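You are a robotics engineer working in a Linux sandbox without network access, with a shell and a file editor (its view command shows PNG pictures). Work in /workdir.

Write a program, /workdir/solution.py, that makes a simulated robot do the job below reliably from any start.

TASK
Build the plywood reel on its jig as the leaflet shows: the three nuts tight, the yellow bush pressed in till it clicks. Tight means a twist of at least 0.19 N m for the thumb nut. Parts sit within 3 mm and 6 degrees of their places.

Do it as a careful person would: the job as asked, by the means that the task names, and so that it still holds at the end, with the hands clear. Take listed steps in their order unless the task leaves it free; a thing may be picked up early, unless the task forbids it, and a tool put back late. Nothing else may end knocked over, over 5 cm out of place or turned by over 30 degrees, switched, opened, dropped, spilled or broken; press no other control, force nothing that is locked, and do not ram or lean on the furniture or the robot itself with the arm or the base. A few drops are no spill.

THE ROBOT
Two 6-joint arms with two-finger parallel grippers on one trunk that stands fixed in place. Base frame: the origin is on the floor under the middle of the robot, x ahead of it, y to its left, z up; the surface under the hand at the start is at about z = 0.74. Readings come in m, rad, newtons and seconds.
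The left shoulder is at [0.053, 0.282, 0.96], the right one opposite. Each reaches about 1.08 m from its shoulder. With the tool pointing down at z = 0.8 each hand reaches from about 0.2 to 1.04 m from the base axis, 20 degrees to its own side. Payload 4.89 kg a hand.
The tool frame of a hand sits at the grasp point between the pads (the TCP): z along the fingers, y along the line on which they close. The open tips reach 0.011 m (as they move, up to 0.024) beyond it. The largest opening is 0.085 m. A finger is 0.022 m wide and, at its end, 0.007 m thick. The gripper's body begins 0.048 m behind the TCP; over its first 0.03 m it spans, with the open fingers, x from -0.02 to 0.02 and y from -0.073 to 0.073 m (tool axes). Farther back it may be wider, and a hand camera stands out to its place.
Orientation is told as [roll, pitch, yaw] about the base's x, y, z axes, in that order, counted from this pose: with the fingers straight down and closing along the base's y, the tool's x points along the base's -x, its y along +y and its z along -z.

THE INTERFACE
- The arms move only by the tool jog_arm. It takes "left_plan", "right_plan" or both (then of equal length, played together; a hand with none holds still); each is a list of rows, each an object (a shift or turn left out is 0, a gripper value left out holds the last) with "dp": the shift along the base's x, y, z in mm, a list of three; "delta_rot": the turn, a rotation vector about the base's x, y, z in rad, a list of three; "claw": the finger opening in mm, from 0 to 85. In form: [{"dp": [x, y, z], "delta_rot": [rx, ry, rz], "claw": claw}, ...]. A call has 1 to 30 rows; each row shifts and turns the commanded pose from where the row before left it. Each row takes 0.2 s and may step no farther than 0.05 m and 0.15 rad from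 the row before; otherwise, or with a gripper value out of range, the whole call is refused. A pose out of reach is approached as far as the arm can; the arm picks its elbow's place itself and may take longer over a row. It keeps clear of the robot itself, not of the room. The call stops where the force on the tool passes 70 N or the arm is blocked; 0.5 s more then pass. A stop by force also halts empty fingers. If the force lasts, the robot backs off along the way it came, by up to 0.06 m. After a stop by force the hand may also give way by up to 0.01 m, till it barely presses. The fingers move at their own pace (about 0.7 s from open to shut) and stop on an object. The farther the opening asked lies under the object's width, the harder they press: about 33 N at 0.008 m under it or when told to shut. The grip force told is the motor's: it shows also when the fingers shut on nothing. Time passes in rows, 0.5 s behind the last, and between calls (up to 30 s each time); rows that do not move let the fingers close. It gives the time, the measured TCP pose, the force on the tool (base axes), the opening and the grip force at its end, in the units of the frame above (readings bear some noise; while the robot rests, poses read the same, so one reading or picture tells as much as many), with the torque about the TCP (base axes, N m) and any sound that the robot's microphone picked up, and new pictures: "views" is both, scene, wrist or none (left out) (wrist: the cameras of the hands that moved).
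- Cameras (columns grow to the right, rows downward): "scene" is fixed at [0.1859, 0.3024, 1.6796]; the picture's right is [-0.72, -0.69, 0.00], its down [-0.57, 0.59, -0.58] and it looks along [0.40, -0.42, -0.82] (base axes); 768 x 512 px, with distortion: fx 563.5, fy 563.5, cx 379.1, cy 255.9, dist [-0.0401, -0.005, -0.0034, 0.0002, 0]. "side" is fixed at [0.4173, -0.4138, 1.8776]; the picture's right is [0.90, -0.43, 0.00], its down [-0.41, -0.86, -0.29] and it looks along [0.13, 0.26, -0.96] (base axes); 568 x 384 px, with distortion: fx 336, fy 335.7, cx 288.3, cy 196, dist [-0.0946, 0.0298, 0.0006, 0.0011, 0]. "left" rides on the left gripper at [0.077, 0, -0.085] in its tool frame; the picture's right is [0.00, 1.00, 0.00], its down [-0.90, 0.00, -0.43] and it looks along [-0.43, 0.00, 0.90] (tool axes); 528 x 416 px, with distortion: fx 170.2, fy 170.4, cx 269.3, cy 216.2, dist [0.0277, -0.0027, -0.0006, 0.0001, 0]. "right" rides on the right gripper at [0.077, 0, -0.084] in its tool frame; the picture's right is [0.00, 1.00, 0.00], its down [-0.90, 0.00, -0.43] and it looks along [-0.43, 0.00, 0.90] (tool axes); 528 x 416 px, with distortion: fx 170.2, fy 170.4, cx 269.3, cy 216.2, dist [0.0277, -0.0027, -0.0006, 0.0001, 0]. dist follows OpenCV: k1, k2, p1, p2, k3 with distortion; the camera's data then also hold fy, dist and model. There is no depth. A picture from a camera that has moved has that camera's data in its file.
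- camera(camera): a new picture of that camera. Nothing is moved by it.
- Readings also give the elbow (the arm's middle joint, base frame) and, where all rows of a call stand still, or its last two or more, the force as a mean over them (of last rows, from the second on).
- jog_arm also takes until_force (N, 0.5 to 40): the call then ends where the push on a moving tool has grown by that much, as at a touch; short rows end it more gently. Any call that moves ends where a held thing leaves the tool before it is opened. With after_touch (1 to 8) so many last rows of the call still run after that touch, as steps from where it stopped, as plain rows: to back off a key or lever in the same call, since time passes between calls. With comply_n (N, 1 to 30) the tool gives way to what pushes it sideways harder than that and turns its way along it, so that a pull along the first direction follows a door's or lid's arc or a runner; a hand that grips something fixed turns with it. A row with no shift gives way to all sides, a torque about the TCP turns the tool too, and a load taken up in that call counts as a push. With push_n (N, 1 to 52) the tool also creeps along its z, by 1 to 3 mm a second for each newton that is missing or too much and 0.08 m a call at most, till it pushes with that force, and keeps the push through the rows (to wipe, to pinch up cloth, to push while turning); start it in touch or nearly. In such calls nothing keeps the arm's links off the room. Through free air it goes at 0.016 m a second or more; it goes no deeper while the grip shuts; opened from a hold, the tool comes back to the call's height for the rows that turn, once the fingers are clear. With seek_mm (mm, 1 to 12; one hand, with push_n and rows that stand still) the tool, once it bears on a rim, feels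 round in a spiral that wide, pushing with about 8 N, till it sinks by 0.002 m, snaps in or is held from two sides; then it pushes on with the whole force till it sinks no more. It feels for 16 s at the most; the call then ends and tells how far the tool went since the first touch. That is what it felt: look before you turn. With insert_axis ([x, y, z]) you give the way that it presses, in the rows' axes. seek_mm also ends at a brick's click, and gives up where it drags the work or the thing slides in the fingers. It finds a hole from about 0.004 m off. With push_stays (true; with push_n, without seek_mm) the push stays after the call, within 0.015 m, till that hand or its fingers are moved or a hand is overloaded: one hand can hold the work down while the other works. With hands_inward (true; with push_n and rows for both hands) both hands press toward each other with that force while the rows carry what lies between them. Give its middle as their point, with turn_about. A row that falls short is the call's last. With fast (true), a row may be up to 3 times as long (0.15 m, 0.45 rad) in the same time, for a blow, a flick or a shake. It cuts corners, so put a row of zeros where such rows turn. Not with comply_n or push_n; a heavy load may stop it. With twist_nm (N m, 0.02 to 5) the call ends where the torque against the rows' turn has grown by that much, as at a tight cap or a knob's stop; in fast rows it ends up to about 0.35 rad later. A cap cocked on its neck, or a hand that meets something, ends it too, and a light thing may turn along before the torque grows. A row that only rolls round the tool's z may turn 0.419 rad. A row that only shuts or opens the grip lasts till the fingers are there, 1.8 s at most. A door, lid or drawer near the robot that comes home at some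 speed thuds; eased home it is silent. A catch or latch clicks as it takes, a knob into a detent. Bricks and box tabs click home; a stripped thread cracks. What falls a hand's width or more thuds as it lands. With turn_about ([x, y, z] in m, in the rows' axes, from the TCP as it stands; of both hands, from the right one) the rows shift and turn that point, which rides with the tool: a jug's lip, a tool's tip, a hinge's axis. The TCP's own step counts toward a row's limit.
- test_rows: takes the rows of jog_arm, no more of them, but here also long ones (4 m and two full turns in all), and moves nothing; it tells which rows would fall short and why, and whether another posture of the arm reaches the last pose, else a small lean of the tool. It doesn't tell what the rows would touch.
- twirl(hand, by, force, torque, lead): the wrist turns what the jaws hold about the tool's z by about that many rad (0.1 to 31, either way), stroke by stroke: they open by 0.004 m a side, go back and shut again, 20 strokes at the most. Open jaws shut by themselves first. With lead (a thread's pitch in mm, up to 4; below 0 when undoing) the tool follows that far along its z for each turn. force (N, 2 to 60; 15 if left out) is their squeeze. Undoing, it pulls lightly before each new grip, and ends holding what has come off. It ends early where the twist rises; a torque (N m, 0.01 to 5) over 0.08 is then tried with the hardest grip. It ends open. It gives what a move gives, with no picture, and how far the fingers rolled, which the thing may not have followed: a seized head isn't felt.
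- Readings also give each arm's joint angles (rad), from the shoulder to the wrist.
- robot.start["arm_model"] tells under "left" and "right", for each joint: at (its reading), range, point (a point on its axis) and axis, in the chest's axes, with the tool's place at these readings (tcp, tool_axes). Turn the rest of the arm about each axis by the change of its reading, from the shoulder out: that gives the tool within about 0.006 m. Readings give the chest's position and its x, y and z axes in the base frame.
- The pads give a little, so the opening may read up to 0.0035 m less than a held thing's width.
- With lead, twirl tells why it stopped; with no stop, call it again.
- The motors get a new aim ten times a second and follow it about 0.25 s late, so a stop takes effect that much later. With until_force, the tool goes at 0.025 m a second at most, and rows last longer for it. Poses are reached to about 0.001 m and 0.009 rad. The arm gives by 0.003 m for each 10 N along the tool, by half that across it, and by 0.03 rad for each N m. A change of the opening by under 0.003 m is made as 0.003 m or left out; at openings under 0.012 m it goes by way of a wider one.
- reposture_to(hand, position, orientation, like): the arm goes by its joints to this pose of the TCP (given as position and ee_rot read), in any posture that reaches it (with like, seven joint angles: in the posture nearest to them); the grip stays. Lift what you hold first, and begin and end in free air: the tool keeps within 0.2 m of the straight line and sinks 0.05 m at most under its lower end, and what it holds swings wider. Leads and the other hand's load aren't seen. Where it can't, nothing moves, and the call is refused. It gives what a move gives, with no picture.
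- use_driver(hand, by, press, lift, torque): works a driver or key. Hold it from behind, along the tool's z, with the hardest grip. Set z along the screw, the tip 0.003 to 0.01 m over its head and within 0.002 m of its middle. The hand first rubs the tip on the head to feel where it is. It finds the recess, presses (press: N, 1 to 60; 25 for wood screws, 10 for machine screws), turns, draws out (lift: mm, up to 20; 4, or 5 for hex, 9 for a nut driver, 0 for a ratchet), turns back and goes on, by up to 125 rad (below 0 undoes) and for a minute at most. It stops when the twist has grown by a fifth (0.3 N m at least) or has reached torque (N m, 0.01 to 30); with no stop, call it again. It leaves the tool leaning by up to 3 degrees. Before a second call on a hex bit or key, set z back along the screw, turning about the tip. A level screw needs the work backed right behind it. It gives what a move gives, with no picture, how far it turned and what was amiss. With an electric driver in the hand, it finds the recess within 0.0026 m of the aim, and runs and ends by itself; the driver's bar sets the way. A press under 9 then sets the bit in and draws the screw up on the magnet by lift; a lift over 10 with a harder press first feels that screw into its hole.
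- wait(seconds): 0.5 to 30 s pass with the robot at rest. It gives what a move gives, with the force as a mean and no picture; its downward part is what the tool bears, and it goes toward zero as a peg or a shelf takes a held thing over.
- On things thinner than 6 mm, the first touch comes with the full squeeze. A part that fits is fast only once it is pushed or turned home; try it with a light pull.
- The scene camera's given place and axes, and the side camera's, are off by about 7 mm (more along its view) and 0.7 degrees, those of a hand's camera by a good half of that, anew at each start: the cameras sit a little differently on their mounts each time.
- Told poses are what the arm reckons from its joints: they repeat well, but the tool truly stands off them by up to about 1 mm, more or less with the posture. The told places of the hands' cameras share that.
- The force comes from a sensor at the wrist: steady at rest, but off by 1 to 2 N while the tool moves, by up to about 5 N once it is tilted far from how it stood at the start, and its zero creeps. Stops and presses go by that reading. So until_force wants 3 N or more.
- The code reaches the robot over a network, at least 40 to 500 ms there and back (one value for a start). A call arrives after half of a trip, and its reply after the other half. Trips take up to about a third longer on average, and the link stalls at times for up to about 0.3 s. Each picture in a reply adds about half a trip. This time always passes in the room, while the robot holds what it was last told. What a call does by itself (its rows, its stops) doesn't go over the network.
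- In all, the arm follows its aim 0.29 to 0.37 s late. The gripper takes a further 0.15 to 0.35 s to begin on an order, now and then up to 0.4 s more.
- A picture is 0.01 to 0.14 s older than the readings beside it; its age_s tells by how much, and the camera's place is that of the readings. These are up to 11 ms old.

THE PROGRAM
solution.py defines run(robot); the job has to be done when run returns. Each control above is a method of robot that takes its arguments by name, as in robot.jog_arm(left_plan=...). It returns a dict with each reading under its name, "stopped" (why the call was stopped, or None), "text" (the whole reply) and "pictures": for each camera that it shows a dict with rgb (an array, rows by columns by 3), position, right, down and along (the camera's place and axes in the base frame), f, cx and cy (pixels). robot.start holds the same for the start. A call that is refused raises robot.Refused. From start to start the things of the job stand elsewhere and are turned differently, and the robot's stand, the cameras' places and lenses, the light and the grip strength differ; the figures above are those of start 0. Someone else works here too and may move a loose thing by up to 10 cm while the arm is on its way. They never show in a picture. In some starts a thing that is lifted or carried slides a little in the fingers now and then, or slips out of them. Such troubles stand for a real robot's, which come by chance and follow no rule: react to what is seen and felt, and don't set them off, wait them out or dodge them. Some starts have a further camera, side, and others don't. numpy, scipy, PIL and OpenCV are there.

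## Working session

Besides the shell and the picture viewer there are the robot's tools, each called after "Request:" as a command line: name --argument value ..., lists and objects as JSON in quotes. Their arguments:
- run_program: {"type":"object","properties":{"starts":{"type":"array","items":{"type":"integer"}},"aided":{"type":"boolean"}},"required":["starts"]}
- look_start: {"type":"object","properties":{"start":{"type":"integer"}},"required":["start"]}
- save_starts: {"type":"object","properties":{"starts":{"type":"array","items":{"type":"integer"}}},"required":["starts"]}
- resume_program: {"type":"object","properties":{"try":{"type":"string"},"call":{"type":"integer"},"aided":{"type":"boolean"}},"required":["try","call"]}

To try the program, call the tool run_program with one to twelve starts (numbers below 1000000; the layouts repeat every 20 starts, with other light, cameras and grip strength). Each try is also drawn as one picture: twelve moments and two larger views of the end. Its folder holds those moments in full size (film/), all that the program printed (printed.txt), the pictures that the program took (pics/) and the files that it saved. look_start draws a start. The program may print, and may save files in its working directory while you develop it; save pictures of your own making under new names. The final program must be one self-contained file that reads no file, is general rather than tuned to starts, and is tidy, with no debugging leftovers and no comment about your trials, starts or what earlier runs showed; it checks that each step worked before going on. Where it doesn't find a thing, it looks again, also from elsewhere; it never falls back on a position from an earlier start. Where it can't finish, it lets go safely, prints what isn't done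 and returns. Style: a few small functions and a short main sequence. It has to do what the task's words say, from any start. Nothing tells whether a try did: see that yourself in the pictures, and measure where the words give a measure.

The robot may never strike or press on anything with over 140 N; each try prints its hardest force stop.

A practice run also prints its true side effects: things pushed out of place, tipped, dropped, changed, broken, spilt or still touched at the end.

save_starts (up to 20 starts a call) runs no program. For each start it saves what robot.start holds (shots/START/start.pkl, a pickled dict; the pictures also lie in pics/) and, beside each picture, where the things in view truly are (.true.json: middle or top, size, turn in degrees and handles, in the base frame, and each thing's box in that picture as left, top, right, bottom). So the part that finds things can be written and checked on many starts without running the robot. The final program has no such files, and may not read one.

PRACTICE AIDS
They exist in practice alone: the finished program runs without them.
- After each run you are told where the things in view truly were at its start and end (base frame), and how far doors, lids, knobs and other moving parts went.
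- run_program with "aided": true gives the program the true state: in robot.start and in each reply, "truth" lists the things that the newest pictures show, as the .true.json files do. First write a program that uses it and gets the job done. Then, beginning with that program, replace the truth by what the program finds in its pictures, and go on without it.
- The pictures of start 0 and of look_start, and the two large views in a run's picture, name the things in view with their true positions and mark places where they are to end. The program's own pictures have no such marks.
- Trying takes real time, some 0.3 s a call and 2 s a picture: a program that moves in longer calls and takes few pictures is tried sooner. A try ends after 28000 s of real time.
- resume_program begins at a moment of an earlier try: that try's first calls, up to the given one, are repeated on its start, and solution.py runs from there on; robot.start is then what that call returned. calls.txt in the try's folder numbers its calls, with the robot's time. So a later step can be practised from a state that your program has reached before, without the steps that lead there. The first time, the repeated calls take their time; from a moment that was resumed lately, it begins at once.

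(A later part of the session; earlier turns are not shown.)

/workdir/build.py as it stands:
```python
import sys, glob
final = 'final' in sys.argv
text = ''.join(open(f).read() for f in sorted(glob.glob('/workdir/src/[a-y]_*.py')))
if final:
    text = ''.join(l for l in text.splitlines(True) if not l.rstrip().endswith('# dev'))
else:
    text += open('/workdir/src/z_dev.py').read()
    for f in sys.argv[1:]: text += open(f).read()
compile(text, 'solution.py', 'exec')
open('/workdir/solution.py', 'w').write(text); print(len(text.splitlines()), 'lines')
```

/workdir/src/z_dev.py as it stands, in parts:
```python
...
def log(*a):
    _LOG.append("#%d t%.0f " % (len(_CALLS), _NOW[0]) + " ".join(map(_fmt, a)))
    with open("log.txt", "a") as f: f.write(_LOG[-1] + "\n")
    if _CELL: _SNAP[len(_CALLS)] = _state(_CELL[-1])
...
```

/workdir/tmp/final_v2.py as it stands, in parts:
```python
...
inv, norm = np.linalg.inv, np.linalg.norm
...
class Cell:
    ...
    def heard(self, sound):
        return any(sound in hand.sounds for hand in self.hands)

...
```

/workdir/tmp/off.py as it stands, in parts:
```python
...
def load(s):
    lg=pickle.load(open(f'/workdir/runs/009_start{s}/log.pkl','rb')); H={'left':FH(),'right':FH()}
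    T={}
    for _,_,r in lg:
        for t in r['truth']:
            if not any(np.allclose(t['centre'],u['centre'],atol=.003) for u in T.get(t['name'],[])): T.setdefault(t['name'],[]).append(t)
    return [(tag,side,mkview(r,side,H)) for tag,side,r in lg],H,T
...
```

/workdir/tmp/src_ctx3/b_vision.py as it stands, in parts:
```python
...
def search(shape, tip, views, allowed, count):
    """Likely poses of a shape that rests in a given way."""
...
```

```bash
cd /workdir; grep -v "still there\|align\|base <" runs/027_start142/log.txt | cut -c1-200 | head -24; python3 build.py final; python3 tmp/lint.py;  awk 'length>120{print FILENAME": "FNR": "length}' solution.py; cp solution.py tmp/final_v2.py; python3 build.py
```

```text
#0 t0 STEP mount nut 3
#0 t0 plan_move nut [0.598 -0.206 0.750] 123 0
#0 t0 pick right nut 8.25 24.50 <613.9 -206.4 762.3|1.5 58.5 -2.8> <583.1 -400.0 768.3|-0.0 -30.0 0.0>
#3 t721 confirm nut <0.3 -0.2 -1.4|0.2 -2.2 -0.1> 0.80
#6 t725 confirm nut <0.0 -0.2 -0.4|-3.0 -2.4 0.1> 0.70
#7 t726 gripped nut right 24.80 <1.0 0.0 -0.2|-1.2 -2.3 -2.8> 6.67
#11 t733 in hand nut <1.9 0.9 -1.5|0.0 -1.6 0.1> 0.62 0.59 [-6.0 9.0]
#12 t736 set down True <-0.2 -0.5 0.5|0.3 0.7 -0.2>
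#15 t739 confirm nut <1.0 0.2 -0.9|0.1 -6.1 0.2> 0.63
#15 t739 STEP mount nut 3
#15 t739 plan_move nut [0.594 -0.400 0.752] 66 48
#15 t739 pick right nut 7.39 24.50 <612.7 -400.1 764.8|-0.1 51.1 0.1> <580.5 -265.0 767.7|-0.0 -45.0 -0.0>
#18 t767 confirm nut <1.5 -1.1 -2.2|-0.2 -10.0 0.1> 0.48
#21 t771 confirm nut <0.4 0.1 -1.0|-0.9 -4.3 0.2> 0.41
#22 t773 gripped nut right 24.50 <1.2 1.3 -0.3|0.9 -4.2 -0.4> 7.69
#26 t779 in hand nut <-3.1 -0.1 1.6|0.0 0.5 -0.0> 0.43 0.29 [-7.5 6.0]
#27 t782 set down True <-0.3 0.3 -1.7|0.0 0.1 -0.1>
#30 t786 confirm nut <-0.2 -1.0 -0.7|-0.0 0.0 -0.0> 0.58
#30 t786 STEP mount nut 3
#30 t786 pick right nut 1.58 24.50 <595.2 -264.0 768.3|0.0 -0.0 -0.0> <647.1 1.6 903.0|0.0 -0.0 15.0>
#33 t791 confirm nut <1.4 -0.2 0.1|0.0 0.0 0.0> 0.81
#36 t795 confirm nut <-0.2 -0.3 0.2|-0.0 0.0 -0.0> 0.72
#37 t796 gripped nut right 24.50 <0.2 -0.1 0.5|-0.1 -0.1 0.0> 1.10
#41 t805 in hand nut <0.2 1.0 0.1|0.1 -0.1 -0.0> 0.61 0.61 [0.0 0.0]
1438 lines
unused def run
log ['log(blur(rgb, 0.7) + 8), -1, 0)']
1521 lines
```

Request:
run_program --starts '[144,145,146,147,148,149,150,151,152,153,154,155]'

```text
start 144: the program ran to its end; ended at 2143 s after 661 calls; force stops 0; side effects: none; picture: runs/028_start144/film.png
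truly, at the start (base frame, m): barrel stave middle [0.623, 0.345, 0.796], turned 0.0 degrees; barrel stave middle [0.623, 0.245, 0.796], turned 0.0 degrees; barrel stave middle [0.685, 0.345, 0.796], turned 0.0 degrees; barrel stave middle [0.685, 0.245, 0.796], turned 0.0 degrees; barrel stave middle [0.747, 0.345, 0.796], turned 0.0 degrees; barrel stave middle [0.747, 0.245, 0.796], turned 0.0 degrees; arbor tube middle [0.578, 0.394, 0.79], turned -26.0 degrees; upper reel flange middle [0.722, -0.377, 0.759], turned 22.0 degrees; thumb nut middle [0.505, -0.048, 0.75], turned 34.0 degrees; thumb nut middle [0.559, -0.182, 0.75], turned 58.0 degrees; thumb nut middle [0.509, -0.233, 0.75], turned 155.0 degrees; arbor bush middle [0.803, 0.471, 0.752], turned 138.0 degrees; lower reel flange middle [0.675, 0.0, 0.818], turned -90.0 degrees
truly, at the end (base frame, m): barrel stave middle [0.618, -0.033, 0.806], turned -150.0 degrees; barrel stave middle [0.618, 0.033, 0.806], turned 150.0 degrees; barrel stave middle [0.674, 0.066, 0.806], turned 91.0 degrees; barrel stave middle [0.675, -0.066, 0.806], turned -90.0 degrees; barrel stave middle [0.732, 0.034, 0.806], turned 31.0 degrees; barrel stave middle [0.733, -0.033, 0.806], turned -30.0 degrees; arbor tube middle [0.675, 0.0, 0.806], turned -27.0 degrees; upper reel flange middle [0.675, 0.0, 0.869], turned 30.0 degrees; thumb nut middle [0.648, -0.048, 0.878], turned 4.0 degrees; thumb nut middle [0.73, 0.0, 0.878], turned 23.0 degrees; thumb nut middle [0.647, 0.047, 0.878], turned 75.0 degrees; arbor bush middle [0.675, 0.0, 0.886], turned 138.0 degrees
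RETRY 123 the stave slipped out of the fingers
RETRY 215 the stave slipped out of the fingers
The reel is built.
retries 2 real 3285 s

start 145: the program ran to its end; ended at 1434 s after 416 calls; force stops 0; side effects: none; picture: runs/028_start145/film.png
truly, at the start (base frame, m): barrel stave middle [0.673, 0.295, 0.796], turned 0.0 degrees; barrel stave middle [0.673, 0.195, 0.796], turned 0.0 degrees; barrel stave middle [0.735, 0.295, 0.796], turned 0.0 degrees; barrel stave middle [0.735, 0.195, 0.796], turned 0.0 degrees; barrel stave middle [0.797, 0.295, 0.796], turned 0.0 degrees; barrel stave middle [0.797, 0.195, 0.796], turned 0.0 degrees; arbor tube middle [0.554, -0.06, 0.79], turned 21.0 degrees; upper reel flange middle [0.744, -0.324, 0.759], turned 4.0 degrees; thumb nut middle [0.565, -0.262, 0.75], turned -56.0 degrees; thumb nut middle [0.561, -0.175, 0.75], turned 139.0 degrees; thumb nut middle [0.562, -0.468, 0.75], turned 77.0 degrees; arbor bush middle [0.722, 0.418, 0.752], turned 11.0 degrees; lower reel flange middle [0.725, -0.05, 0.818], turned -90.0 degrees
truly, at the end (base frame, m): barrel stave middle [0.667, -0.017, 0.806], turned 151.0 degrees; barrel stave middle [0.783, -0.017, 0.806], turned 30.0 degrees; barrel stave middle [0.725, 0.016, 0.806], turned 90.0 degrees; barrel stave middle [0.725, -0.116, 0.806], turned -90.0 degrees; barrel stave middle [0.667, -0.083, 0.806], turned -150.0 degrees; barrel stave middle [0.783, -0.083, 0.806], turned -30.0 degrees; arbor tube middle [0.725, -0.05, 0.806], turned 27.0 degrees; upper reel flange middle [0.725, -0.049, 0.869], turned 30.0 degrees; thumb nut middle [0.697, -0.002, 0.878], turned -129.0 degrees; thumb nut middle [0.78, -0.05, 0.878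], turned 114.0 degrees; thumb nut middle [0.698, -0.098, 0.878], turned 49.0 degrees; arbor bush middle [0.725, -0.049, 0.886], turned 11.0 degrees
The reel is built.
retries 0 real 2512 s

start 146: the program ran to its end; ended at 1406 s after 430 calls; force stops 0; side effects: none; picture: runs/028_start146/film.png
truly, at the start (base frame, m): barrel stave middle [0.623, 0.295, 0.796], turned 0.0 degrees; barrel stave middle [0.623, 0.195, 0.796], turned 0.0 degrees; barrel stave middle [0.685, 0.295, 0.796], turned 0.0 degrees; barrel stave middle [0.685, 0.195, 0.796], turned 0.0 degrees; barrel stave middle [0.747, 0.295, 0.796], turned 0.0 degrees; barrel stave middle [0.747, 0.195, 0.796], turned 0.0 degrees; arbor tube middle [0.534, 0.125, 0.79], turned 24.0 degrees; upper reel flange middle [0.755, -0.366, 0.759], turned -90.0 degrees; thumb nut middle [0.509, -0.084, 0.75], turned 83.0 degrees; thumb nut middle [0.518, -0.265, 0.75], turned -31.0 degrees; thumb nut middle [0.52, -0.189, 0.75], turned -31.0 degrees; arbor bush middle [0.566, 0.213, 0.752], turned -68.0 degrees; lower reel flange middle [0.675, -0.05, 0.818], turned -90.0 degrees; leaflet middle [0.984, 0.085, 0.873], turned -77.0 degrees
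truly, at the end (base frame, m): barrel stave middle [0.617, -0.017, 0.806], turned 151.0 degrees; barrel stave middle [0.732, -0.016, 0.806], turned 30.0 degrees; barrel stave middle [0.674, 0.016, 0.806], turned 91.0 degrees; barrel stave middle [0.674, -0.116, 0.806], turned -90.0 degrees; barrel stave middle [0.617, -0.083, 0.806], turned -150.0 degrees; barrel stave middle [0.732, -0.082, 0.806], turned -30.0 degrees; arbor tube middle [0.674, -0.05, 0.806], turned 27.0 degrees; upper reel flange middle [0.675, -0.05, 0.869], turned -90.0 degrees; thumb nut middle [0.647, -0.097, 0.878], turned 6.0 degrees; thumb nut middle [0.647, -0.002, 0.878], turned -52.0 degrees; thumb nut middle [0.729, -0.05, 0.878], turned -77.0 degrees; arbor bush middle [0.675, -0.05, 0.886], turned -66.0 degrees
The reel is built.
retries 0 real 2587 s

start 147: the program ran to its end; ended at 1397 s after 418 calls; force stops 0; side effects: none; picture: runs/028_start147/film.png
truly, at the start (base frame, m): barrel stave middle [0.623, 0.195, 0.796], turned 0.0 degrees; barrel stave middle [0.623, 0.095, 0.796], turned 0.0 degrees; barrel stave middle [0.685, 0.195, 0.796], turned 0.0 degrees; barrel stave middle [0.685, 0.095, 0.796], turned 0.0 degrees; barrel stave middle [0.747, 0.195, 0.796], turned 0.0 degrees; barrel stave middle [0.747, 0.095, 0.796], turned 0.0 degrees; arbor tube middle [0.54, 0.083, 0.79], turned -178.0 degrees; upper reel flange middle [0.8, -0.56, 0.759], turned 159.0 degrees; thumb nut middle [0.76, -0.305, 0.75], turned -166.0 degrees; thumb nut middle [0.599, -0.448, 0.75], turned 9.0 degrees; thumb nut middle [0.554, -0.5, 0.75], turned -31.0 degrees; arbor bush middle [0.906, 0.173, 0.752], turned -18.0 degrees; lower reel flange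 middle [0.675, -0.15, 0.818], turned -90.0 degrees; leaflet middle [0.922, -0.14, 0.873], turned -93.0 degrees
truly, at the end (base frame, m): barrel stave middle [0.618, -0.118, 0.806], turned 150.0 degrees; barrel stave middle [0.733, -0.117, 0.806], turned 31.0 degrees; barrel stave middle [0.675, -0.084, 0.806], turned 90.0 degrees; barrel stave middle [0.676, -0.216, 0.806], turned -90.0 degrees; barrel stave middle [0.619, -0.184, 0.806], turned -150.0 degrees; barrel stave middle [0.733, -0.184, 0.806], turned -30.0 degrees; arbor tube middle [0.675, -0.15, 0.806], turned -176.0 degrees; upper reel flange middle [0.676, -0.15, 0.869], turned 150.0 degrees; thumb nut middle [0.648, -0.198, 0.878], turned 47.0 degrees; thumb nut middle [0.731, -0.15, 0.878], turned -1.0 degrees; thumb nut middle [0.648, -0.103, 0.878], turned -70.0 degrees; arbor bush middle [0.676, -0.15, 0.886], turned -18.0 degrees
The reel is built.
retries 0 real 2363 s

start 148: the program ran to its end; ended at 1689 s after 477 calls; force stops 0; side effects: none; picture: runs/028_start148/film.png
truly, at the start (base frame, m): barrel stave middle [0.673, 0.295, 0.796], turned 0.0 degrees; barrel stave middle [0.673, 0.195, 0.796], turned 0.0 degrees; barrel stave middle [0.735, 0.295, 0.796], turned 0.0 degrees; barrel stave middle [0.735, 0.195, 0.796], turned 0.0 degrees; barrel stave middle [0.797, 0.295, 0.796], turned 0.0 degrees; barrel stave middle [0.797, 0.195, 0.796], turned 0.0 degrees; arbor tube middle [0.707, 0.378, 0.79], turned -51.0 degrees; upper reel flange middle [0.753, -0.367, 0.759], turned -64.0 degrees; thumb nut middle [0.552, -0.186, 0.75], turned 129.0 degrees; thumb nut middle [0.55, -0.273, 0.75], turned 44.0 degrees; thumb nut middle [0.557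, -0.141, 0.75], turned -88.0 degrees; arbor bush middle [0.64, 0.113, 0.752], turned 118.0 degrees; lower reel flange middle [0.725, -0.05, 0.818], turned -90.0 degrees
truly, at the end (base frame, m): barrel stave middle [0.668, -0.016, 0.806], turned 150.0 degrees; barrel stave middle [0.782, -0.016, 0.806], turned 30.0 degrees; barrel stave middle [0.725, 0.016, 0.806], turned 90.0 degrees; barrel stave middle [0.725, -0.116, 0.806], turned -90.0 degrees; barrel stave middle [0.667, -0.082, 0.806], turned -150.0 degrees; barrel stave middle [0.782, -0.083, 0.806], turned -30.0 degrees; arbor tube middle [0.725, -0.049, 0.806], turned -43.0 degrees; upper reel flange middle [0.725, -0.049, 0.869], turned -90.0 degrees; thumb nut middle [0.697, -0.002, 0.878], turned 106.0 degrees; thumb nut middle [0.698, -0.097, 0.878], turned 5.0 degrees; thumb nut middle [0.78, -0.05, 0.878], turned -123.0 degrees; arbor bush middle [0.725, -0.049, 0.886], turned -138.0 degrees
RETRY 189 the stave slipped out of the fingers
The reel is built.
retries 1 real 2618 s

start 149: the program ran to its end; ended at 1313 s after 398 calls; force stops 0; side effects: none; picture: runs/028_start149/film.png
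truly, at the start (base frame, m): barrel stave middle [0.623, 0.195, 0.796], turned 0.0 degrees; barrel stave middle [0.623, 0.095, 0.796], turned 0.0 degrees; barrel stave middle [0.685, 0.195, 0.796], turned 0.0 degrees; barrel stave middle [0.685, 0.095, 0.796], turned 0.0 degrees; barrel stave middle [0.747, 0.195, 0.796], turned 0.0 degrees; barrel stave middle [0.747, 0.095, 0.796], turned 0.0 degrees; arbor tube middle [0.503, -0.079, 0.79], turned 90.0 degrees; upper reel flange middle [0.714, -0.425, 0.759], turned 94.0 degrees; thumb nut middle [0.485, -0.29, 0.75], turned 113.0 degrees; thumb nut middle [0.53, -0.529, 0.75], turned -20.0 degrees; thumb nut middle [0.506, -0.419, 0.75], turned -118.0 degrees; arbor bush middle [0.806, 0.208, 0.752], turned 130.0 degrees; lower reel flange middle [0.675, -0.15, 0.818], turned -90.0 degrees
truly, at the end (base frame, m): barrel stave middle [0.617, -0.117, 0.806], turned 150.0 degrees; barrel stave middle [0.732, -0.115, 0.806], turned 31.0 degrees; barrel stave middle [0.674, -0.083, 0.806], turned 91.0 degrees; barrel stave middle [0.674, -0.215, 0.806], turned -90.0 degrees; barrel stave middle [0.617, -0.182, 0.806], turned -151.0 degrees; barrel stave middle [0.732, -0.182, 0.806], turned -30.0 degrees; arbor tube middle [0.675, -0.149, 0.806], turned 90.0 degrees; upper reel flange middle [0.675, -0.149, 0.869], turned 150.0 degrees; thumb nut middle [0.73, -0.149, 0.878], turned 100.0 degrees; thumb nut middle [0.647, -0.197, 0.878], turned -80.0 degrees; thumb nut middle [0.647, -0.102, 0.878], turned -145.0 degrees; arbor bush middle [0.675, -0.149, 0.886], turned 130.0 degrees
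The reel is built.
retries 0 real 2269 s

start 150: the program ran to its end; ended at 1409 s after 400 calls; force stops 0; side effects: none; picture: runs/028_start150/film.png
truly, at the start (base frame, m): barrel stave middle [0.673, 0.295, 0.796], turned 0.0 degrees; barrel stave middle [0.673, 0.195, 0.796], turned 0.0 degrees; barrel stave middle [0.735, 0.295, 0.796], turned 0.0 degrees; barrel stave middle [0.735, 0.195, 0.796], turned 0.0 degrees; barrel stave middle [0.797, 0.295, 0.796], turned 0.0 degrees; barrel stave middle [0.797, 0.195, 0.796], turned 0.0 degrees; arbor tube middle [0.583, 0.393, 0.79], turned 91.0 degrees; upper reel flange middle [0.793, -0.389, 0.759], turned -163.0 degrees; thumb nut middle [0.559, -0.296, 0.75], turned -105.0 degrees; thumb nut middle [0.555, -0.447, 0.75], turned 57.0 degrees; thumb nut middle [0.566, -0.186, 0.75], turned -116.0 degrees; arbor bush middle [0.559, 0.125, 0.752], turned -141.0 degrees; lower reel flange middle [0.725, -0.05, 0.818], turned -90.0 degrees
truly, at the end (base frame, m): barrel stave middle [0.668, -0.017, 0.806], turned 150.0 degrees; barrel stave middle [0.782, -0.018, 0.806], turned 30.0 degrees; barrel stave middle [0.725, 0.015, 0.806], turned 90.0 degrees; barrel stave middle [0.725, -0.117, 0.806], turned -90.0 degrees; barrel stave middle [0.667, -0.084, 0.806], turned -150.0 degrees; barrel stave middle [0.782, -0.084, 0.806], turned -30.0 degrees; arbor tube middle [0.725, -0.051, 0.806], turned 93.0 degrees; upper reel flange middle [0.725, -0.051, 0.869], turned 150.0 degrees; thumb nut middle [0.698, -0.003, 0.878], turned -141.0 degrees; thumb nut middle [0.698, -0.099, 0.878], turned 16.0 degrees; thumb nut middle [0.78, -0.051, 0.878], turned -128.0 degrees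; arbor bush middle [0.725, -0.051, 0.886], turned -142.0 degrees
The reel is built.
retries 0 real 2352 s

start 151: the program ran to its end; ended at 2111 s after 629 calls; force stops 0; side effects: none; picture: runs/028_start151/film.png
truly, at the start (base frame, m): barrel stave middle [0.573, 0.195, 0.796], turned 0.0 degrees; barrel stave middle [0.573, 0.095, 0.796], turned 0.0 degrees; barrel stave middle [0.635, 0.195, 0.796], turned 0.0 degrees; barrel stave middle [0.635, 0.095, 0.796], turned 0.0 degrees; barrel stave middle [0.697, 0.195, 0.796], turned 0.0 degrees; barrel stave middle [0.697, 0.095, 0.796], turned 0.0 degrees; arbor tube middle [0.495, 0.036, 0.79], turned -40.0 degrees; upper reel flange middle [0.687, -0.45, 0.759], turned 164.0 degrees; thumb nut middle [0.45, -0.536, 0.75], turned 66.0 degrees; thumb nut middle [0.456, -0.183, 0.75], turned 52.0 degrees; thumb nut middle [0.462, -0.324, 0.75], turned -55.0 degrees; arbor bush middle [0.453, -0.083, 0.752], turned 2.0 degrees; lower reel flange middle [0.625, -0.15, 0.818], turned -90.0 degrees; leaflet middle [0.961, -0.23, 0.873], turned -88.0 degrees
truly, at the end (base frame, m): barrel stave middle [0.568, -0.116, 0.806], turned 150.0 degrees; barrel stave middle [0.682, -0.117, 0.806], turned 31.0 degrees; barrel stave middle [0.626, -0.084, 0.806], turned 90.0 degrees; barrel stave middle [0.624, -0.216, 0.806], turned -90.0 degrees; barrel stave middle [0.567, -0.182, 0.806], turned -151.0 degrees; barrel stave middle [0.682, -0.183, 0.806], turned -31.0 degrees; arbor tube middle [0.625, -0.15, 0.806], turned -43.0 degrees; upper reel flange middle [0.625, -0.15, 0.869], turned 150.0 degrees; thumb nut middle [0.598, -0.102, 0.878], turned 21.0 degrees; thumb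 nut middle [0.597, -0.197, 0.878], turned -8.0 degrees; thumb nut middle [0.68, -0.15, 0.878], turned -71.0 degrees; arbor bush middle [0.625, -0.15, 0.886], turned -12.0 degrees
RETRY 172 the stave slipped out of the fingers
RETRY 235 the stave slipped out of the fingers
RETRY 301 the stave slipped out of the fingers
RETRY 406 the upper flange is not where it was
The reel is built.
retries 4 real 3423 s

start 152: the program ran to its end; ended at 1758 s after 557 calls; force stops 0; side effects: none; picture: runs/028_start152/film.png
truly, at the start (base frame, m): barrel stave middle [0.573, 0.295, 0.796], turned 0.0 degrees; barrel stave middle [0.573, 0.195, 0.796], turned 0.0 degrees; barrel stave middle [0.635, 0.295, 0.796], turned 0.0 degrees; barrel stave middle [0.635, 0.195, 0.796], turned 0.0 degrees; barrel stave middle [0.697, 0.295, 0.796], turned 0.0 degrees; barrel stave middle [0.697, 0.195, 0.796], turned 0.0 degrees; arbor tube middle [0.521, 0.314, 0.79], turned 177.0 degrees; upper reel flange middle [0.683, -0.398, 0.759], turned -109.0 degrees; thumb nut middle [0.444, -0.186, 0.75], turned 42.0 degrees; thumb nut middle [0.463, -0.086, 0.75], turned 67.0 degrees; thumb nut middle [0.483, -0.317, 0.75], turned 118.0 degrees; arbor bush middle [0.492, 0.163, 0.752], turned 90.0 degrees; lower reel flange middle [0.625, -0.05, 0.818], turned -90.0 degrees
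truly, at the end (base frame, m): barrel stave middle [0.624, 0.016, 0.806], turned 90.0 degrees; barrel stave middle [0.682, -0.017, 0.806], turned 30.0 degrees; barrel stave middle [0.567, -0.083, 0.806], turned -151.0 degrees; barrel stave middle [0.625, -0.116, 0.806], turned -90.0 degrees; barrel stave middle [0.568, -0.017, 0.806], turned 149.0 degrees; barrel stave middle [0.682, -0.083, 0.806], turned -30.0 degrees; arbor tube middle [0.625, -0.05, 0.806], turned 174.0 degrees; upper reel flange middle [0.624, -0.05, 0.869], turned -90.0 degrees; thumb nut middle [0.68, -0.051, 0.878], turned -18.0 degrees; thumb nut middle [0.597, -0.098, 0.878], turned 52.0 degrees; thumb nut middle [0.597, -0.003, 0.878], turned 112.0 degrees; arbor bush middle [0.624, -0.05, 0.886], turned 88.0 degrees
RETRY 143 the stave slipped out of the fingers
RETRY 360 the nut slipped out of the fingers
RETRY 404 the nut is not where it was
The reel is built.
retries 3 real 2798 s

start 153: the program ran to its end; ended at 1584 s after 417 calls; force stops 0; side effects: none; picture: runs/028_start153/film.png
truly, at the start (base frame, m): barrel stave middle [0.573, 0.295, 0.796], turned 0.0 degrees; barrel stave middle [0.573, 0.195, 0.796], turned 0.0 degrees; barrel stave middle [0.635, 0.295, 0.796], turned 0.0 degrees; barrel stave middle [0.635, 0.195, 0.796], turned 0.0 degrees; barrel stave middle [0.697, 0.295, 0.796], turned 0.0 degrees; barrel stave middle [0.697, 0.195, 0.796], turned 0.0 degrees; arbor tube middle [0.58, 0.114, 0.79], turned -54.0 degrees; upper reel flange middle [0.785, -0.421, 0.759], turned 177.0 degrees; thumb nut middle [0.461, -0.036, 0.75], turned 13.0 degrees; thumb nut middle [0.549, -0.231, 0.75], turned 129.0 degrees; thumb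 nut middle [0.601, -0.202, 0.751], turned 90.0 degrees; arbor bush middle [0.493, 0.227, 0.752], turned -170.0 degrees; lower reel flange middle [0.625, -0.05, 0.818], turned -90.0 degrees; leaflet middle [0.942, -0.045, 0.873], turned -75.0 degrees
truly, at the end (base frame, m): barrel stave middle [0.567, -0.017, 0.806], turned 150.0 degrees; barrel stave middle [0.681, -0.016, 0.806], turned 30.0 degrees; barrel stave middle [0.624, 0.016, 0.806], turned 90.0 degrees; barrel stave middle [0.624, -0.116, 0.806], turned -90.0 degrees; barrel stave middle [0.566, -0.083, 0.806], turned -151.0 degrees; barrel stave middle [0.681, -0.084, 0.806], turned -30.0 degrees; arbor tube middle [0.624, -0.05, 0.806], turned -10.0 degrees; upper reel flange middle [0.625, -0.051, 0.869], turned 150.0 degrees; thumb nut middle [0.597, -0.098, 0.878], turned -56.0 degrees; thumb nut middle [0.679, -0.05, 0.878], turned 90.0 degrees; thumb nut middle [0.597, -0.002, 0.878], turned -45.0 degrees; arbor bush middle [0.625, -0.051, 0.886], turned -169.0 degrees
The reel is built.
retries 0 real 2690 s

start 154: the program ran to its end; ended at 1509 s after 424 calls; force stops 0; side effects: none; picture: runs/028_start154/film.png
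truly, at the start (base frame, m): barrel stave middle [0.573, 0.195, 0.796], turned 0.0 degrees; barrel stave middle [0.573, 0.095, 0.796], turned 0.0 degrees; barrel stave middle [0.635, 0.195, 0.796], turned 0.0 degrees; barrel stave middle [0.635, 0.095, 0.796], turned 0.0 degrees; barrel stave middle [0.697, 0.195, 0.796], turned 0.0 degrees; barrel stave middle [0.697, 0.095, 0.796], turned 0.0 degrees; arbor tube middle [0.464, 0.244, 0.79], turned 101.0 degrees; upper reel flange middle [0.647, -0.574, 0.759], turned 4.0 degrees; thumb nut middle [0.449, -0.108, 0.75], turned 63.0 degrees; thumb nut middle [0.484, -0.343, 0.75], turned -70.0 degrees; thumb nut middle [0.727, -0.33, 0.75], turned 137.0 degrees; arbor bush middle [0.593, 0.01, 0.752], turned 173.0 degrees; lower reel flange middle [0.625, -0.15, 0.818], turned -90.0 degrees
truly, at the end (base frame, m): barrel stave middle [0.566, -0.118, 0.806], turned 150.0 degrees; barrel stave middle [0.682, -0.117, 0.806], turned 30.0 degrees; barrel stave middle [0.624, -0.084, 0.806], turned 90.0 degrees; barrel stave middle [0.624, -0.216, 0.806], turned -89.0 degrees; barrel stave middle [0.567, -0.183, 0.806], turned -150.0 degrees; barrel stave middle [0.681, -0.184, 0.806], turned -30.0 degrees; arbor tube middle [0.624, -0.151, 0.806], turned 102.0 degrees; upper reel flange middle [0.623, -0.151, 0.869], turned 30.0 degrees; thumb nut middle [0.597, -0.198, 0.878], turned 66.0 degrees; thumb nut middle [0.597, -0.103, 0.878], turned -118.0 degrees; thumb nut middle [0.679, -0.151, 0.878], turned 104.0 degrees; arbor bush middle [0.623, -0.151, 0.886], turned 83.0 degrees
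The reel is built.
retries 0 real 2639 s

start 155: the program ran to its end; ended at 1359 s after 419 calls; force stops 0; side effects: none; picture: runs/028_start155/film.png
truly, at the start (base frame, m): barrel stave middle [0.723, 0.295, 0.796], turned 0.0 degrees; barrel stave middle [0.723, 0.195, 0.796], turned 0.0 degrees; barrel stave middle [0.785, 0.295, 0.796], turned 0.0 degrees; barrel stave middle [0.785, 0.195, 0.796], turned 0.0 degrees; barrel stave middle [0.847, 0.295, 0.796], turned 0.0 degrees; barrel stave middle [0.847, 0.195, 0.796], turned 0.0 degrees; arbor tube middle [0.791, 0.107, 0.79], turned -66.0 degrees; upper reel flange middle [0.841, -0.334, 0.759], turned -171.0 degrees; thumb nut middle [0.6, -0.085, 0.75], turned -176.0 degrees; thumb nut middle [0.637, -0.273, 0.75], turned 64.0 degrees; thumb nut middle [0.657, -0.359, 0.75], turned 10.0 degrees; arbor bush middle [0.637, 0.343, 0.752], turned 178.0 degrees; lower reel flange middle [0.775, -0.05, 0.818], turned -90.0 degrees
truly, at the end (base frame, m): barrel stave middle [0.718, -0.017, 0.806], turned 150.0 degrees; barrel stave middle [0.833, -0.083, 0.806], turned -30.0 degrees; barrel stave middle [0.775, 0.016, 0.806], turned 90.0 degrees; barrel stave middle [0.833, -0.017, 0.806], turned 31.0 degrees; barrel stave middle [0.719, -0.083, 0.806], turned -150.0 degrees; barrel stave middle [0.775, -0.116, 0.806], turned -90.0 degrees; arbor tube middle [0.776, -0.05, 0.806], turned -65.0 degrees; upper reel flange middle [0.775, -0.05, 0.869], turned 150.0 degrees; thumb nut middle [0.748, -0.098, 0.878], turned 141.0 degrees; thumb nut middle [0.831, -0.05, 0.878], turned 61.0 degrees; thumb nut middle [0.748, -0.003, 0.878], turned -35.0 degrees; arbor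 bush middle [0.775, -0.05, 0.887], turned 177.0 degrees
The reel is built.
retries 0 real 2423 s
```

```bash
cd /workdir; python3 - <<'EOF'
import pickle,glob,numpy as np,re
for f in sorted(glob.glob('runs/028_start*/log.pkl')):
    d=pickle.load(open(f,'rb')); tw=[];heard=[];mx=0
    for n,kw,r in d['calls']:
        if n=='twirl' and r['stopped']: tw.append(('T' if 'torque asked' in r['stopped'] else r['stopped'])+re.search(r'rolled: (\S+)',r['text'])[1])
        if r.get('heard'): heard.append(r['heard']+('@%s'%kw.get('push_n') if kw.get('push_n') else ''))
        mx=max(mx,np.linalg.norm(r['left_wrist_force']),np.linalg.norm(r['right_wrist_force']))
    print(f[9:17],' '.join(tw),heard,'maxF %.0f'%mx)
EOF
```

```text
start144 T3.491 T7.348 T4.014 T0.0 T0.0 T0.122 ['thud', 'thud', 'snap@29'] maxF 29
start145 T4.398 T4.59 T3.944 T2.286 T0.087 T0.14 ['snap@29'] maxF 29
start146 T4.241 T4.189 T5.061 T5.445 T0.279 T0.017 ['snap@29'] maxF 29
start147 T3.997 T4.555 T4.538 T0.209 T0.0 T0.471 ['snap@18'] maxF 20
start148 T3.979 T4.224 T4.904 T0.0 T0.279 T0.157 ['thud', 'snap@38'] maxF 39
start149 T3.979 T4.433 T4.433 T0.0 T0.384 T0.0 ['snap@29'] maxF 30
start150 T4.311 T4.503 T4.643 T0.628 T0.279 T0.0 ['snap@29'] maxF 29
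start151 T3.595 T8.063 T8.36 T6.597 T8.901 T0.367 ['thud', 'thud', 'snap@29'] maxF 27
start152 T3.979 T7.697 T4.677 T0.873 T0.0 T0.0 ['thud, thud', 'snap@29'] maxF 31
start153 T3.997 T4.171 T4.451 T0.157 T0.017 T6.528 ['snap@29'] maxF 29
start154 T4.032 T7.453 T4.032 T0.279 T0.122 T2.461 ['snap@12'] maxF 8
start155 T4.067 T3.979 T3.979 T0.279 T5.463 T0.489 ['snap@29'] maxF 29
```

View /workdir/runs/028_start151/film.png

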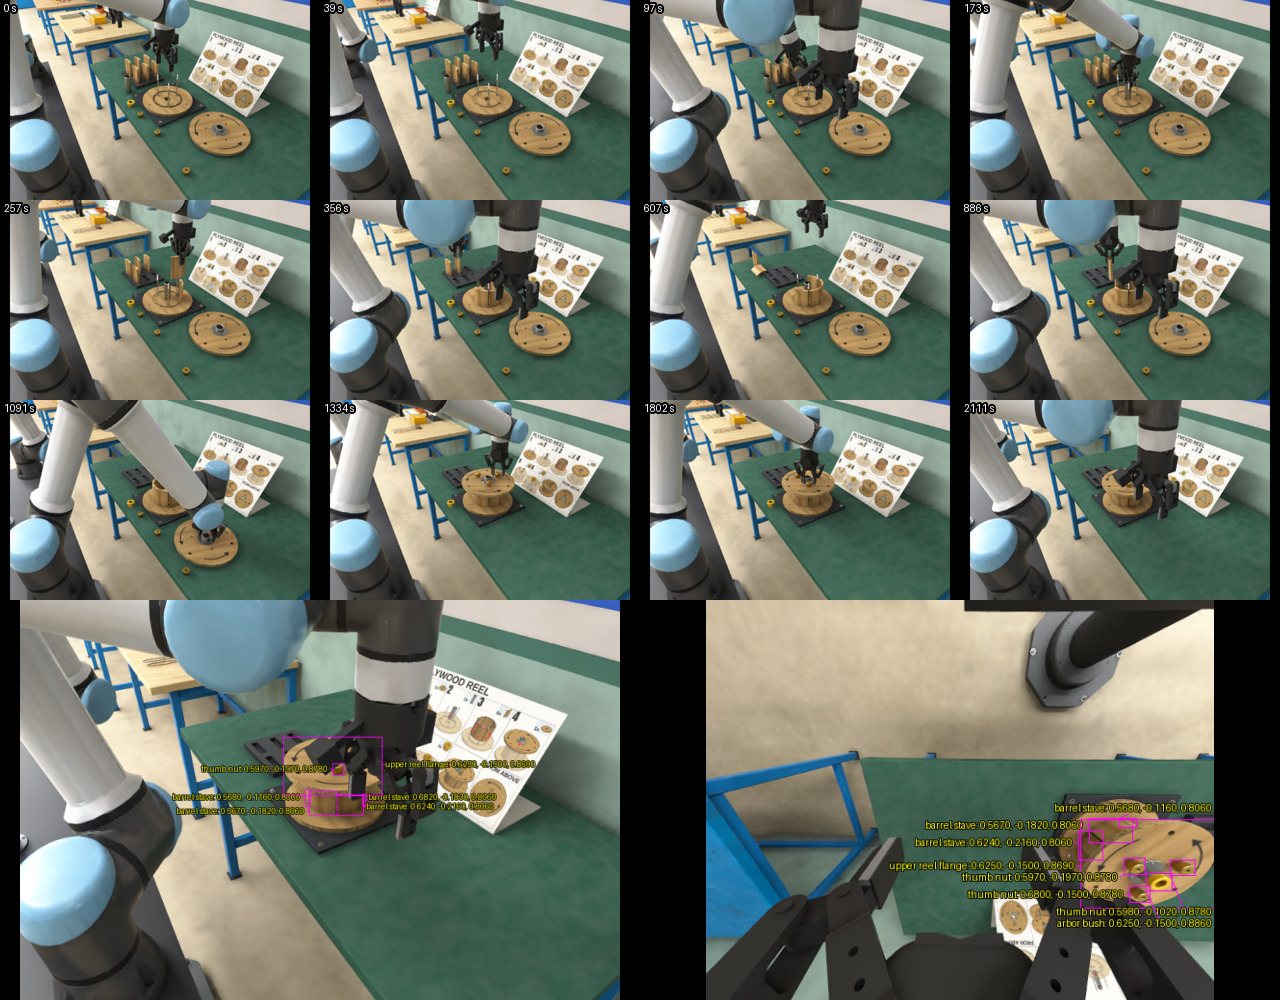

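```bash
cd /workdir; python3 - <<'EOF'
import pickle,glob,numpy as np,re
shown=False
for f in sorted(glob.glob('runs/01[78]_start*/log.pkl')):
    d=pickle.load(open(f,'rb')); C=d['calls']; out=[]
    def nut(i,step,pos):
        while 0<=i<len(C):
            for t in C[i][2].get('truth',[]) if C[i][2]['pictures'] else []:
                if 'nut' in t['name'] and np.hypot(*(np.array(t['centre'][:2])-pos[:2]))<.01: return t
            i+=step
    i=0
    while i<len(C):
        if C[i][0]=='twirl':
            j=i; roll=0
            while C[j][0]=='twirl': roll+=float(re.search(r'rolled: (\S+)',C[j][2]['text'])[1]); j+=1
            pos=np.array(C[i][2][C[i][1]['hand']+'_position']); a,b=nut(i,-1,pos),nut(j,1,pos)
            if not shown: print(a); shown=True
            k=[k for k in a if 'yaw' in k or 'turn' in k][0]
            if roll<20: out.append('%.1f:%d/%.1f'%(roll,(a[k]-b[k]+180)%360-180,1000*(a['centre'][2]-b['centre'][2])))
            i=j
        i+=1
    print(f[5:17],' '.join(out))
EOF
python3 - <<'EOF'
import pickle
d=pickle.load(open('/workdir/runs/028_start151/log.pkl','rb'))
for n,kw,r in d['calls']:
    if n=='twirl':
        s=kw['hand']; print(r['time'],[l for l in r['text'].splitlines() if l.startswith(('fingers','strokes','stopped','note','twirl')) or ':' not in l],r[s+'_position'],r[s+'_moment'])
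EOF
```

```text
{'name': 'thumb nut', 'centre': [0.73, -0.15, 0.884], 'size': [0.025, 0.025, 0.021], 'yaw': -23.0, 'tilt': 0, 'foot_top_z': [0.874, 0.895]}
017_start100 7.0:6/0.0 0.3:0/0.0 3.0:1/0.0
017_start101 
017_start102 3.0:-5/0.0 0.0:0/0.0 0.8:0/0.0
017_start103 0.0:0/0.0 0.3:0/0.0 0.3:0/0.0
017_start104 0.0:8/0.0 0.0:8/0.0 0.0:0/0.0
017_start105 0.0:3/0.0 0.0:4/0.0 0.0:0/0.0
017_start106 3.3:7/0.0 0.3:1/0.0 0.3:1/0.0
017_start107 0.1:11/0.0 0.1:16/0.0 0.0:3/0.0
017_start108 0.0:3/0.0 0.0:3/0.0 0.0:0/0.0
017_start109 2.5:6/0.0 0.3:10/0.0 0.3:1/0.0
017_start110 0.6:7/0.0 0.1:16/0.0 0.1:6/0.0
017_start111 0.0:9/0.0 0.0:13/0.0 0.0:6/0.0
018_start112 0.3:1/0.0 2.1:6/0.0 0.9:0/0.0
018_start113 0.4:0/0.0 0.6:0/0.0 2.4:-4/0.0
018_start114 8.9:1/0.0 3.4:3/0.0 4.2:2/0.0 0.3:9/0.0 0.1:4/0.0
018_start115 0.0:6/0.0 0.0:9/0.0 0.0:8/0.0
018_start116 0.0:0/0.0 0.0:0/0.0 0.3:1/0.0
018_start117 0.0:5/0.0 0.0:7/0.0 0.0:5/0.0
018_start118 
018_start119 0.3:10/0.0 0.0:5/0.0 0.5:5/0.0
018_start120 0.3:7/0.0 0.0:12/0.0 0.0:1/0.0
018_start122 0.2:12/0.0 0.0:7/0.0 0.8:2/0.0
018_start123 0.0:0/0.0 4.2:7/0.0 0.0:0/0.0
1333.5 ['fingers rolled: 18.151', 'strokes: 7'] [0.6806, -0.1509, 0.9018] [-0.01, 0.11, -0.02]
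1399.3 ['fingers rolled: 15.708', 'strokes: 6'] [0.6805, -0.1508, 0.9001] [0.12, 0.15, 0.01]
1435.9 ['fingers rolled: 3.595', 'strokes: 4', 'stopped: the twist at the wrist rose to the torque asked for'] [0.6805, -0.1508, 0.8996] [0.06, 0.08, 0.0]
1518.3 ['fingers rolled: 17.977', 'strokes: 7'] [0.5982, -0.1036, 0.9047] [-0.11, 0.08, -0.02]
1585.6 ['fingers rolled: 15.708', 'strokes: 6'] [0.5978, -0.1034, 0.9035] [0.16, 0.18, -0.02]
1652.2 ['fingers rolled: 8.063', 'strokes: 7', 'stopped: the twist at the wrist rose to the torque asked for'] [0.5977, -0.1028, 0.9035] [-0.06, 0.1, -0.01]
1735.2 ['fingers rolled: 18.151', 'strokes: 7'] [0.5964, -0.198, 0.905] [-0.05, 0.1, -0.02]
1801.8 ['fingers rolled: 15.708', 'strokes: 6'] [0.5975, -0.1979, 0.9041] [0.04, 0.09, -0.02]
1869.1 ['fingers rolled: 8.36', 'strokes: 7', 'stopped: the twist at the wrist rose to the torque asked for'] [0.5975, -0.1987, 0.9037] [-0.03, 0.18, -0.06]
1953.4 ['fingers rolled: 6.597', 'strokes: 9', 'stopped: the twist at the wrist rose to the torque asked for'] [0.6806, -0.1504, 0.8965] [0.01, 0.08, -0.04]
2022.2 ['fingers rolled: 8.901', 'strokes: 6', 'stopped: the twist at the wrist rose to the torque asked for'] [0.598, -0.1021, 0.9006] [0.02, 0.03, -0.03]
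2050.5 ['fingers rolled: 0.367', 'strokes: 2', 'stopped: the twist at the wrist rose to the torque asked for'] [0.5974, -0.1972, 0.8997] [0.05, 0.18, -0.02]
```

```bash
cd /workdir; python3 build.py final; cmp solution.py tmp/final_v2.py && echo same; grep -n "dev\b\|open(\|pickle\|truth\|print(" solution.py; grep -n "#" solution.py | grep -v "# ---" | cut -c1-150
```

```text
1438 lines
same
1430:        print("Stopped:", reason)
1438:    print("Not done: " + ", ".join(dict.fromkeys(left)) if left else "The reel is built.")
223:        self.depth = np.full(self.level.shape, 9, np.float32)  # how far each pixel sees
285:        # An end face that is turned up is redder than its wall and than a hole in it.
564:        self.mount = np.eye(4)  # how the camera sits off its told place
565:        self.jig = None  # the pose of the lower flange, as this arm reckons
566:        self.lenses = []  # the camera's told place in the tool frame, picture by picture
567:        self.part = self.grasp = None  # what it holds, and the tool's pose in that part's frame
568:        self.snags = []  # poses at which something went wrong
684:# Where the TCP grips an upright part, its width there, and how deep it goes into its seat (mm).
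690:# A part's place in the lower flange's frame.
703:        self.rounds = 0  # how often it has been worked on in its seat
767:        self.jig = None  # the pose of the lower flange
768:        self.ground = None  # the chart's mask of the table top
998:# The hand, its pose in the part's frame, the width between its pads, and the pose that the part is taken to.
1001:# Lines along a part (radius, angle, foot, top) on whose two sides the pads can hold it: how wide it is
1002:# there, at which yaws they close, and how far askew they may be.
1131:        turn = -length * side / (np.mean(ahead ** 2 + aside ** 2) + back ** 2 + side ** 2)  # as friction lets it swing
1165:    hand.snags.append(part.pose @ plan.grasp)  # till the grip has worked
1176:    askew = abs(grasp[1, 1]) if plan.width > 60 else 1  # a stave gripped aslant across its edges is narrower
1369:# Each step, and how often the part in that seat has been worked on once it is done.
```

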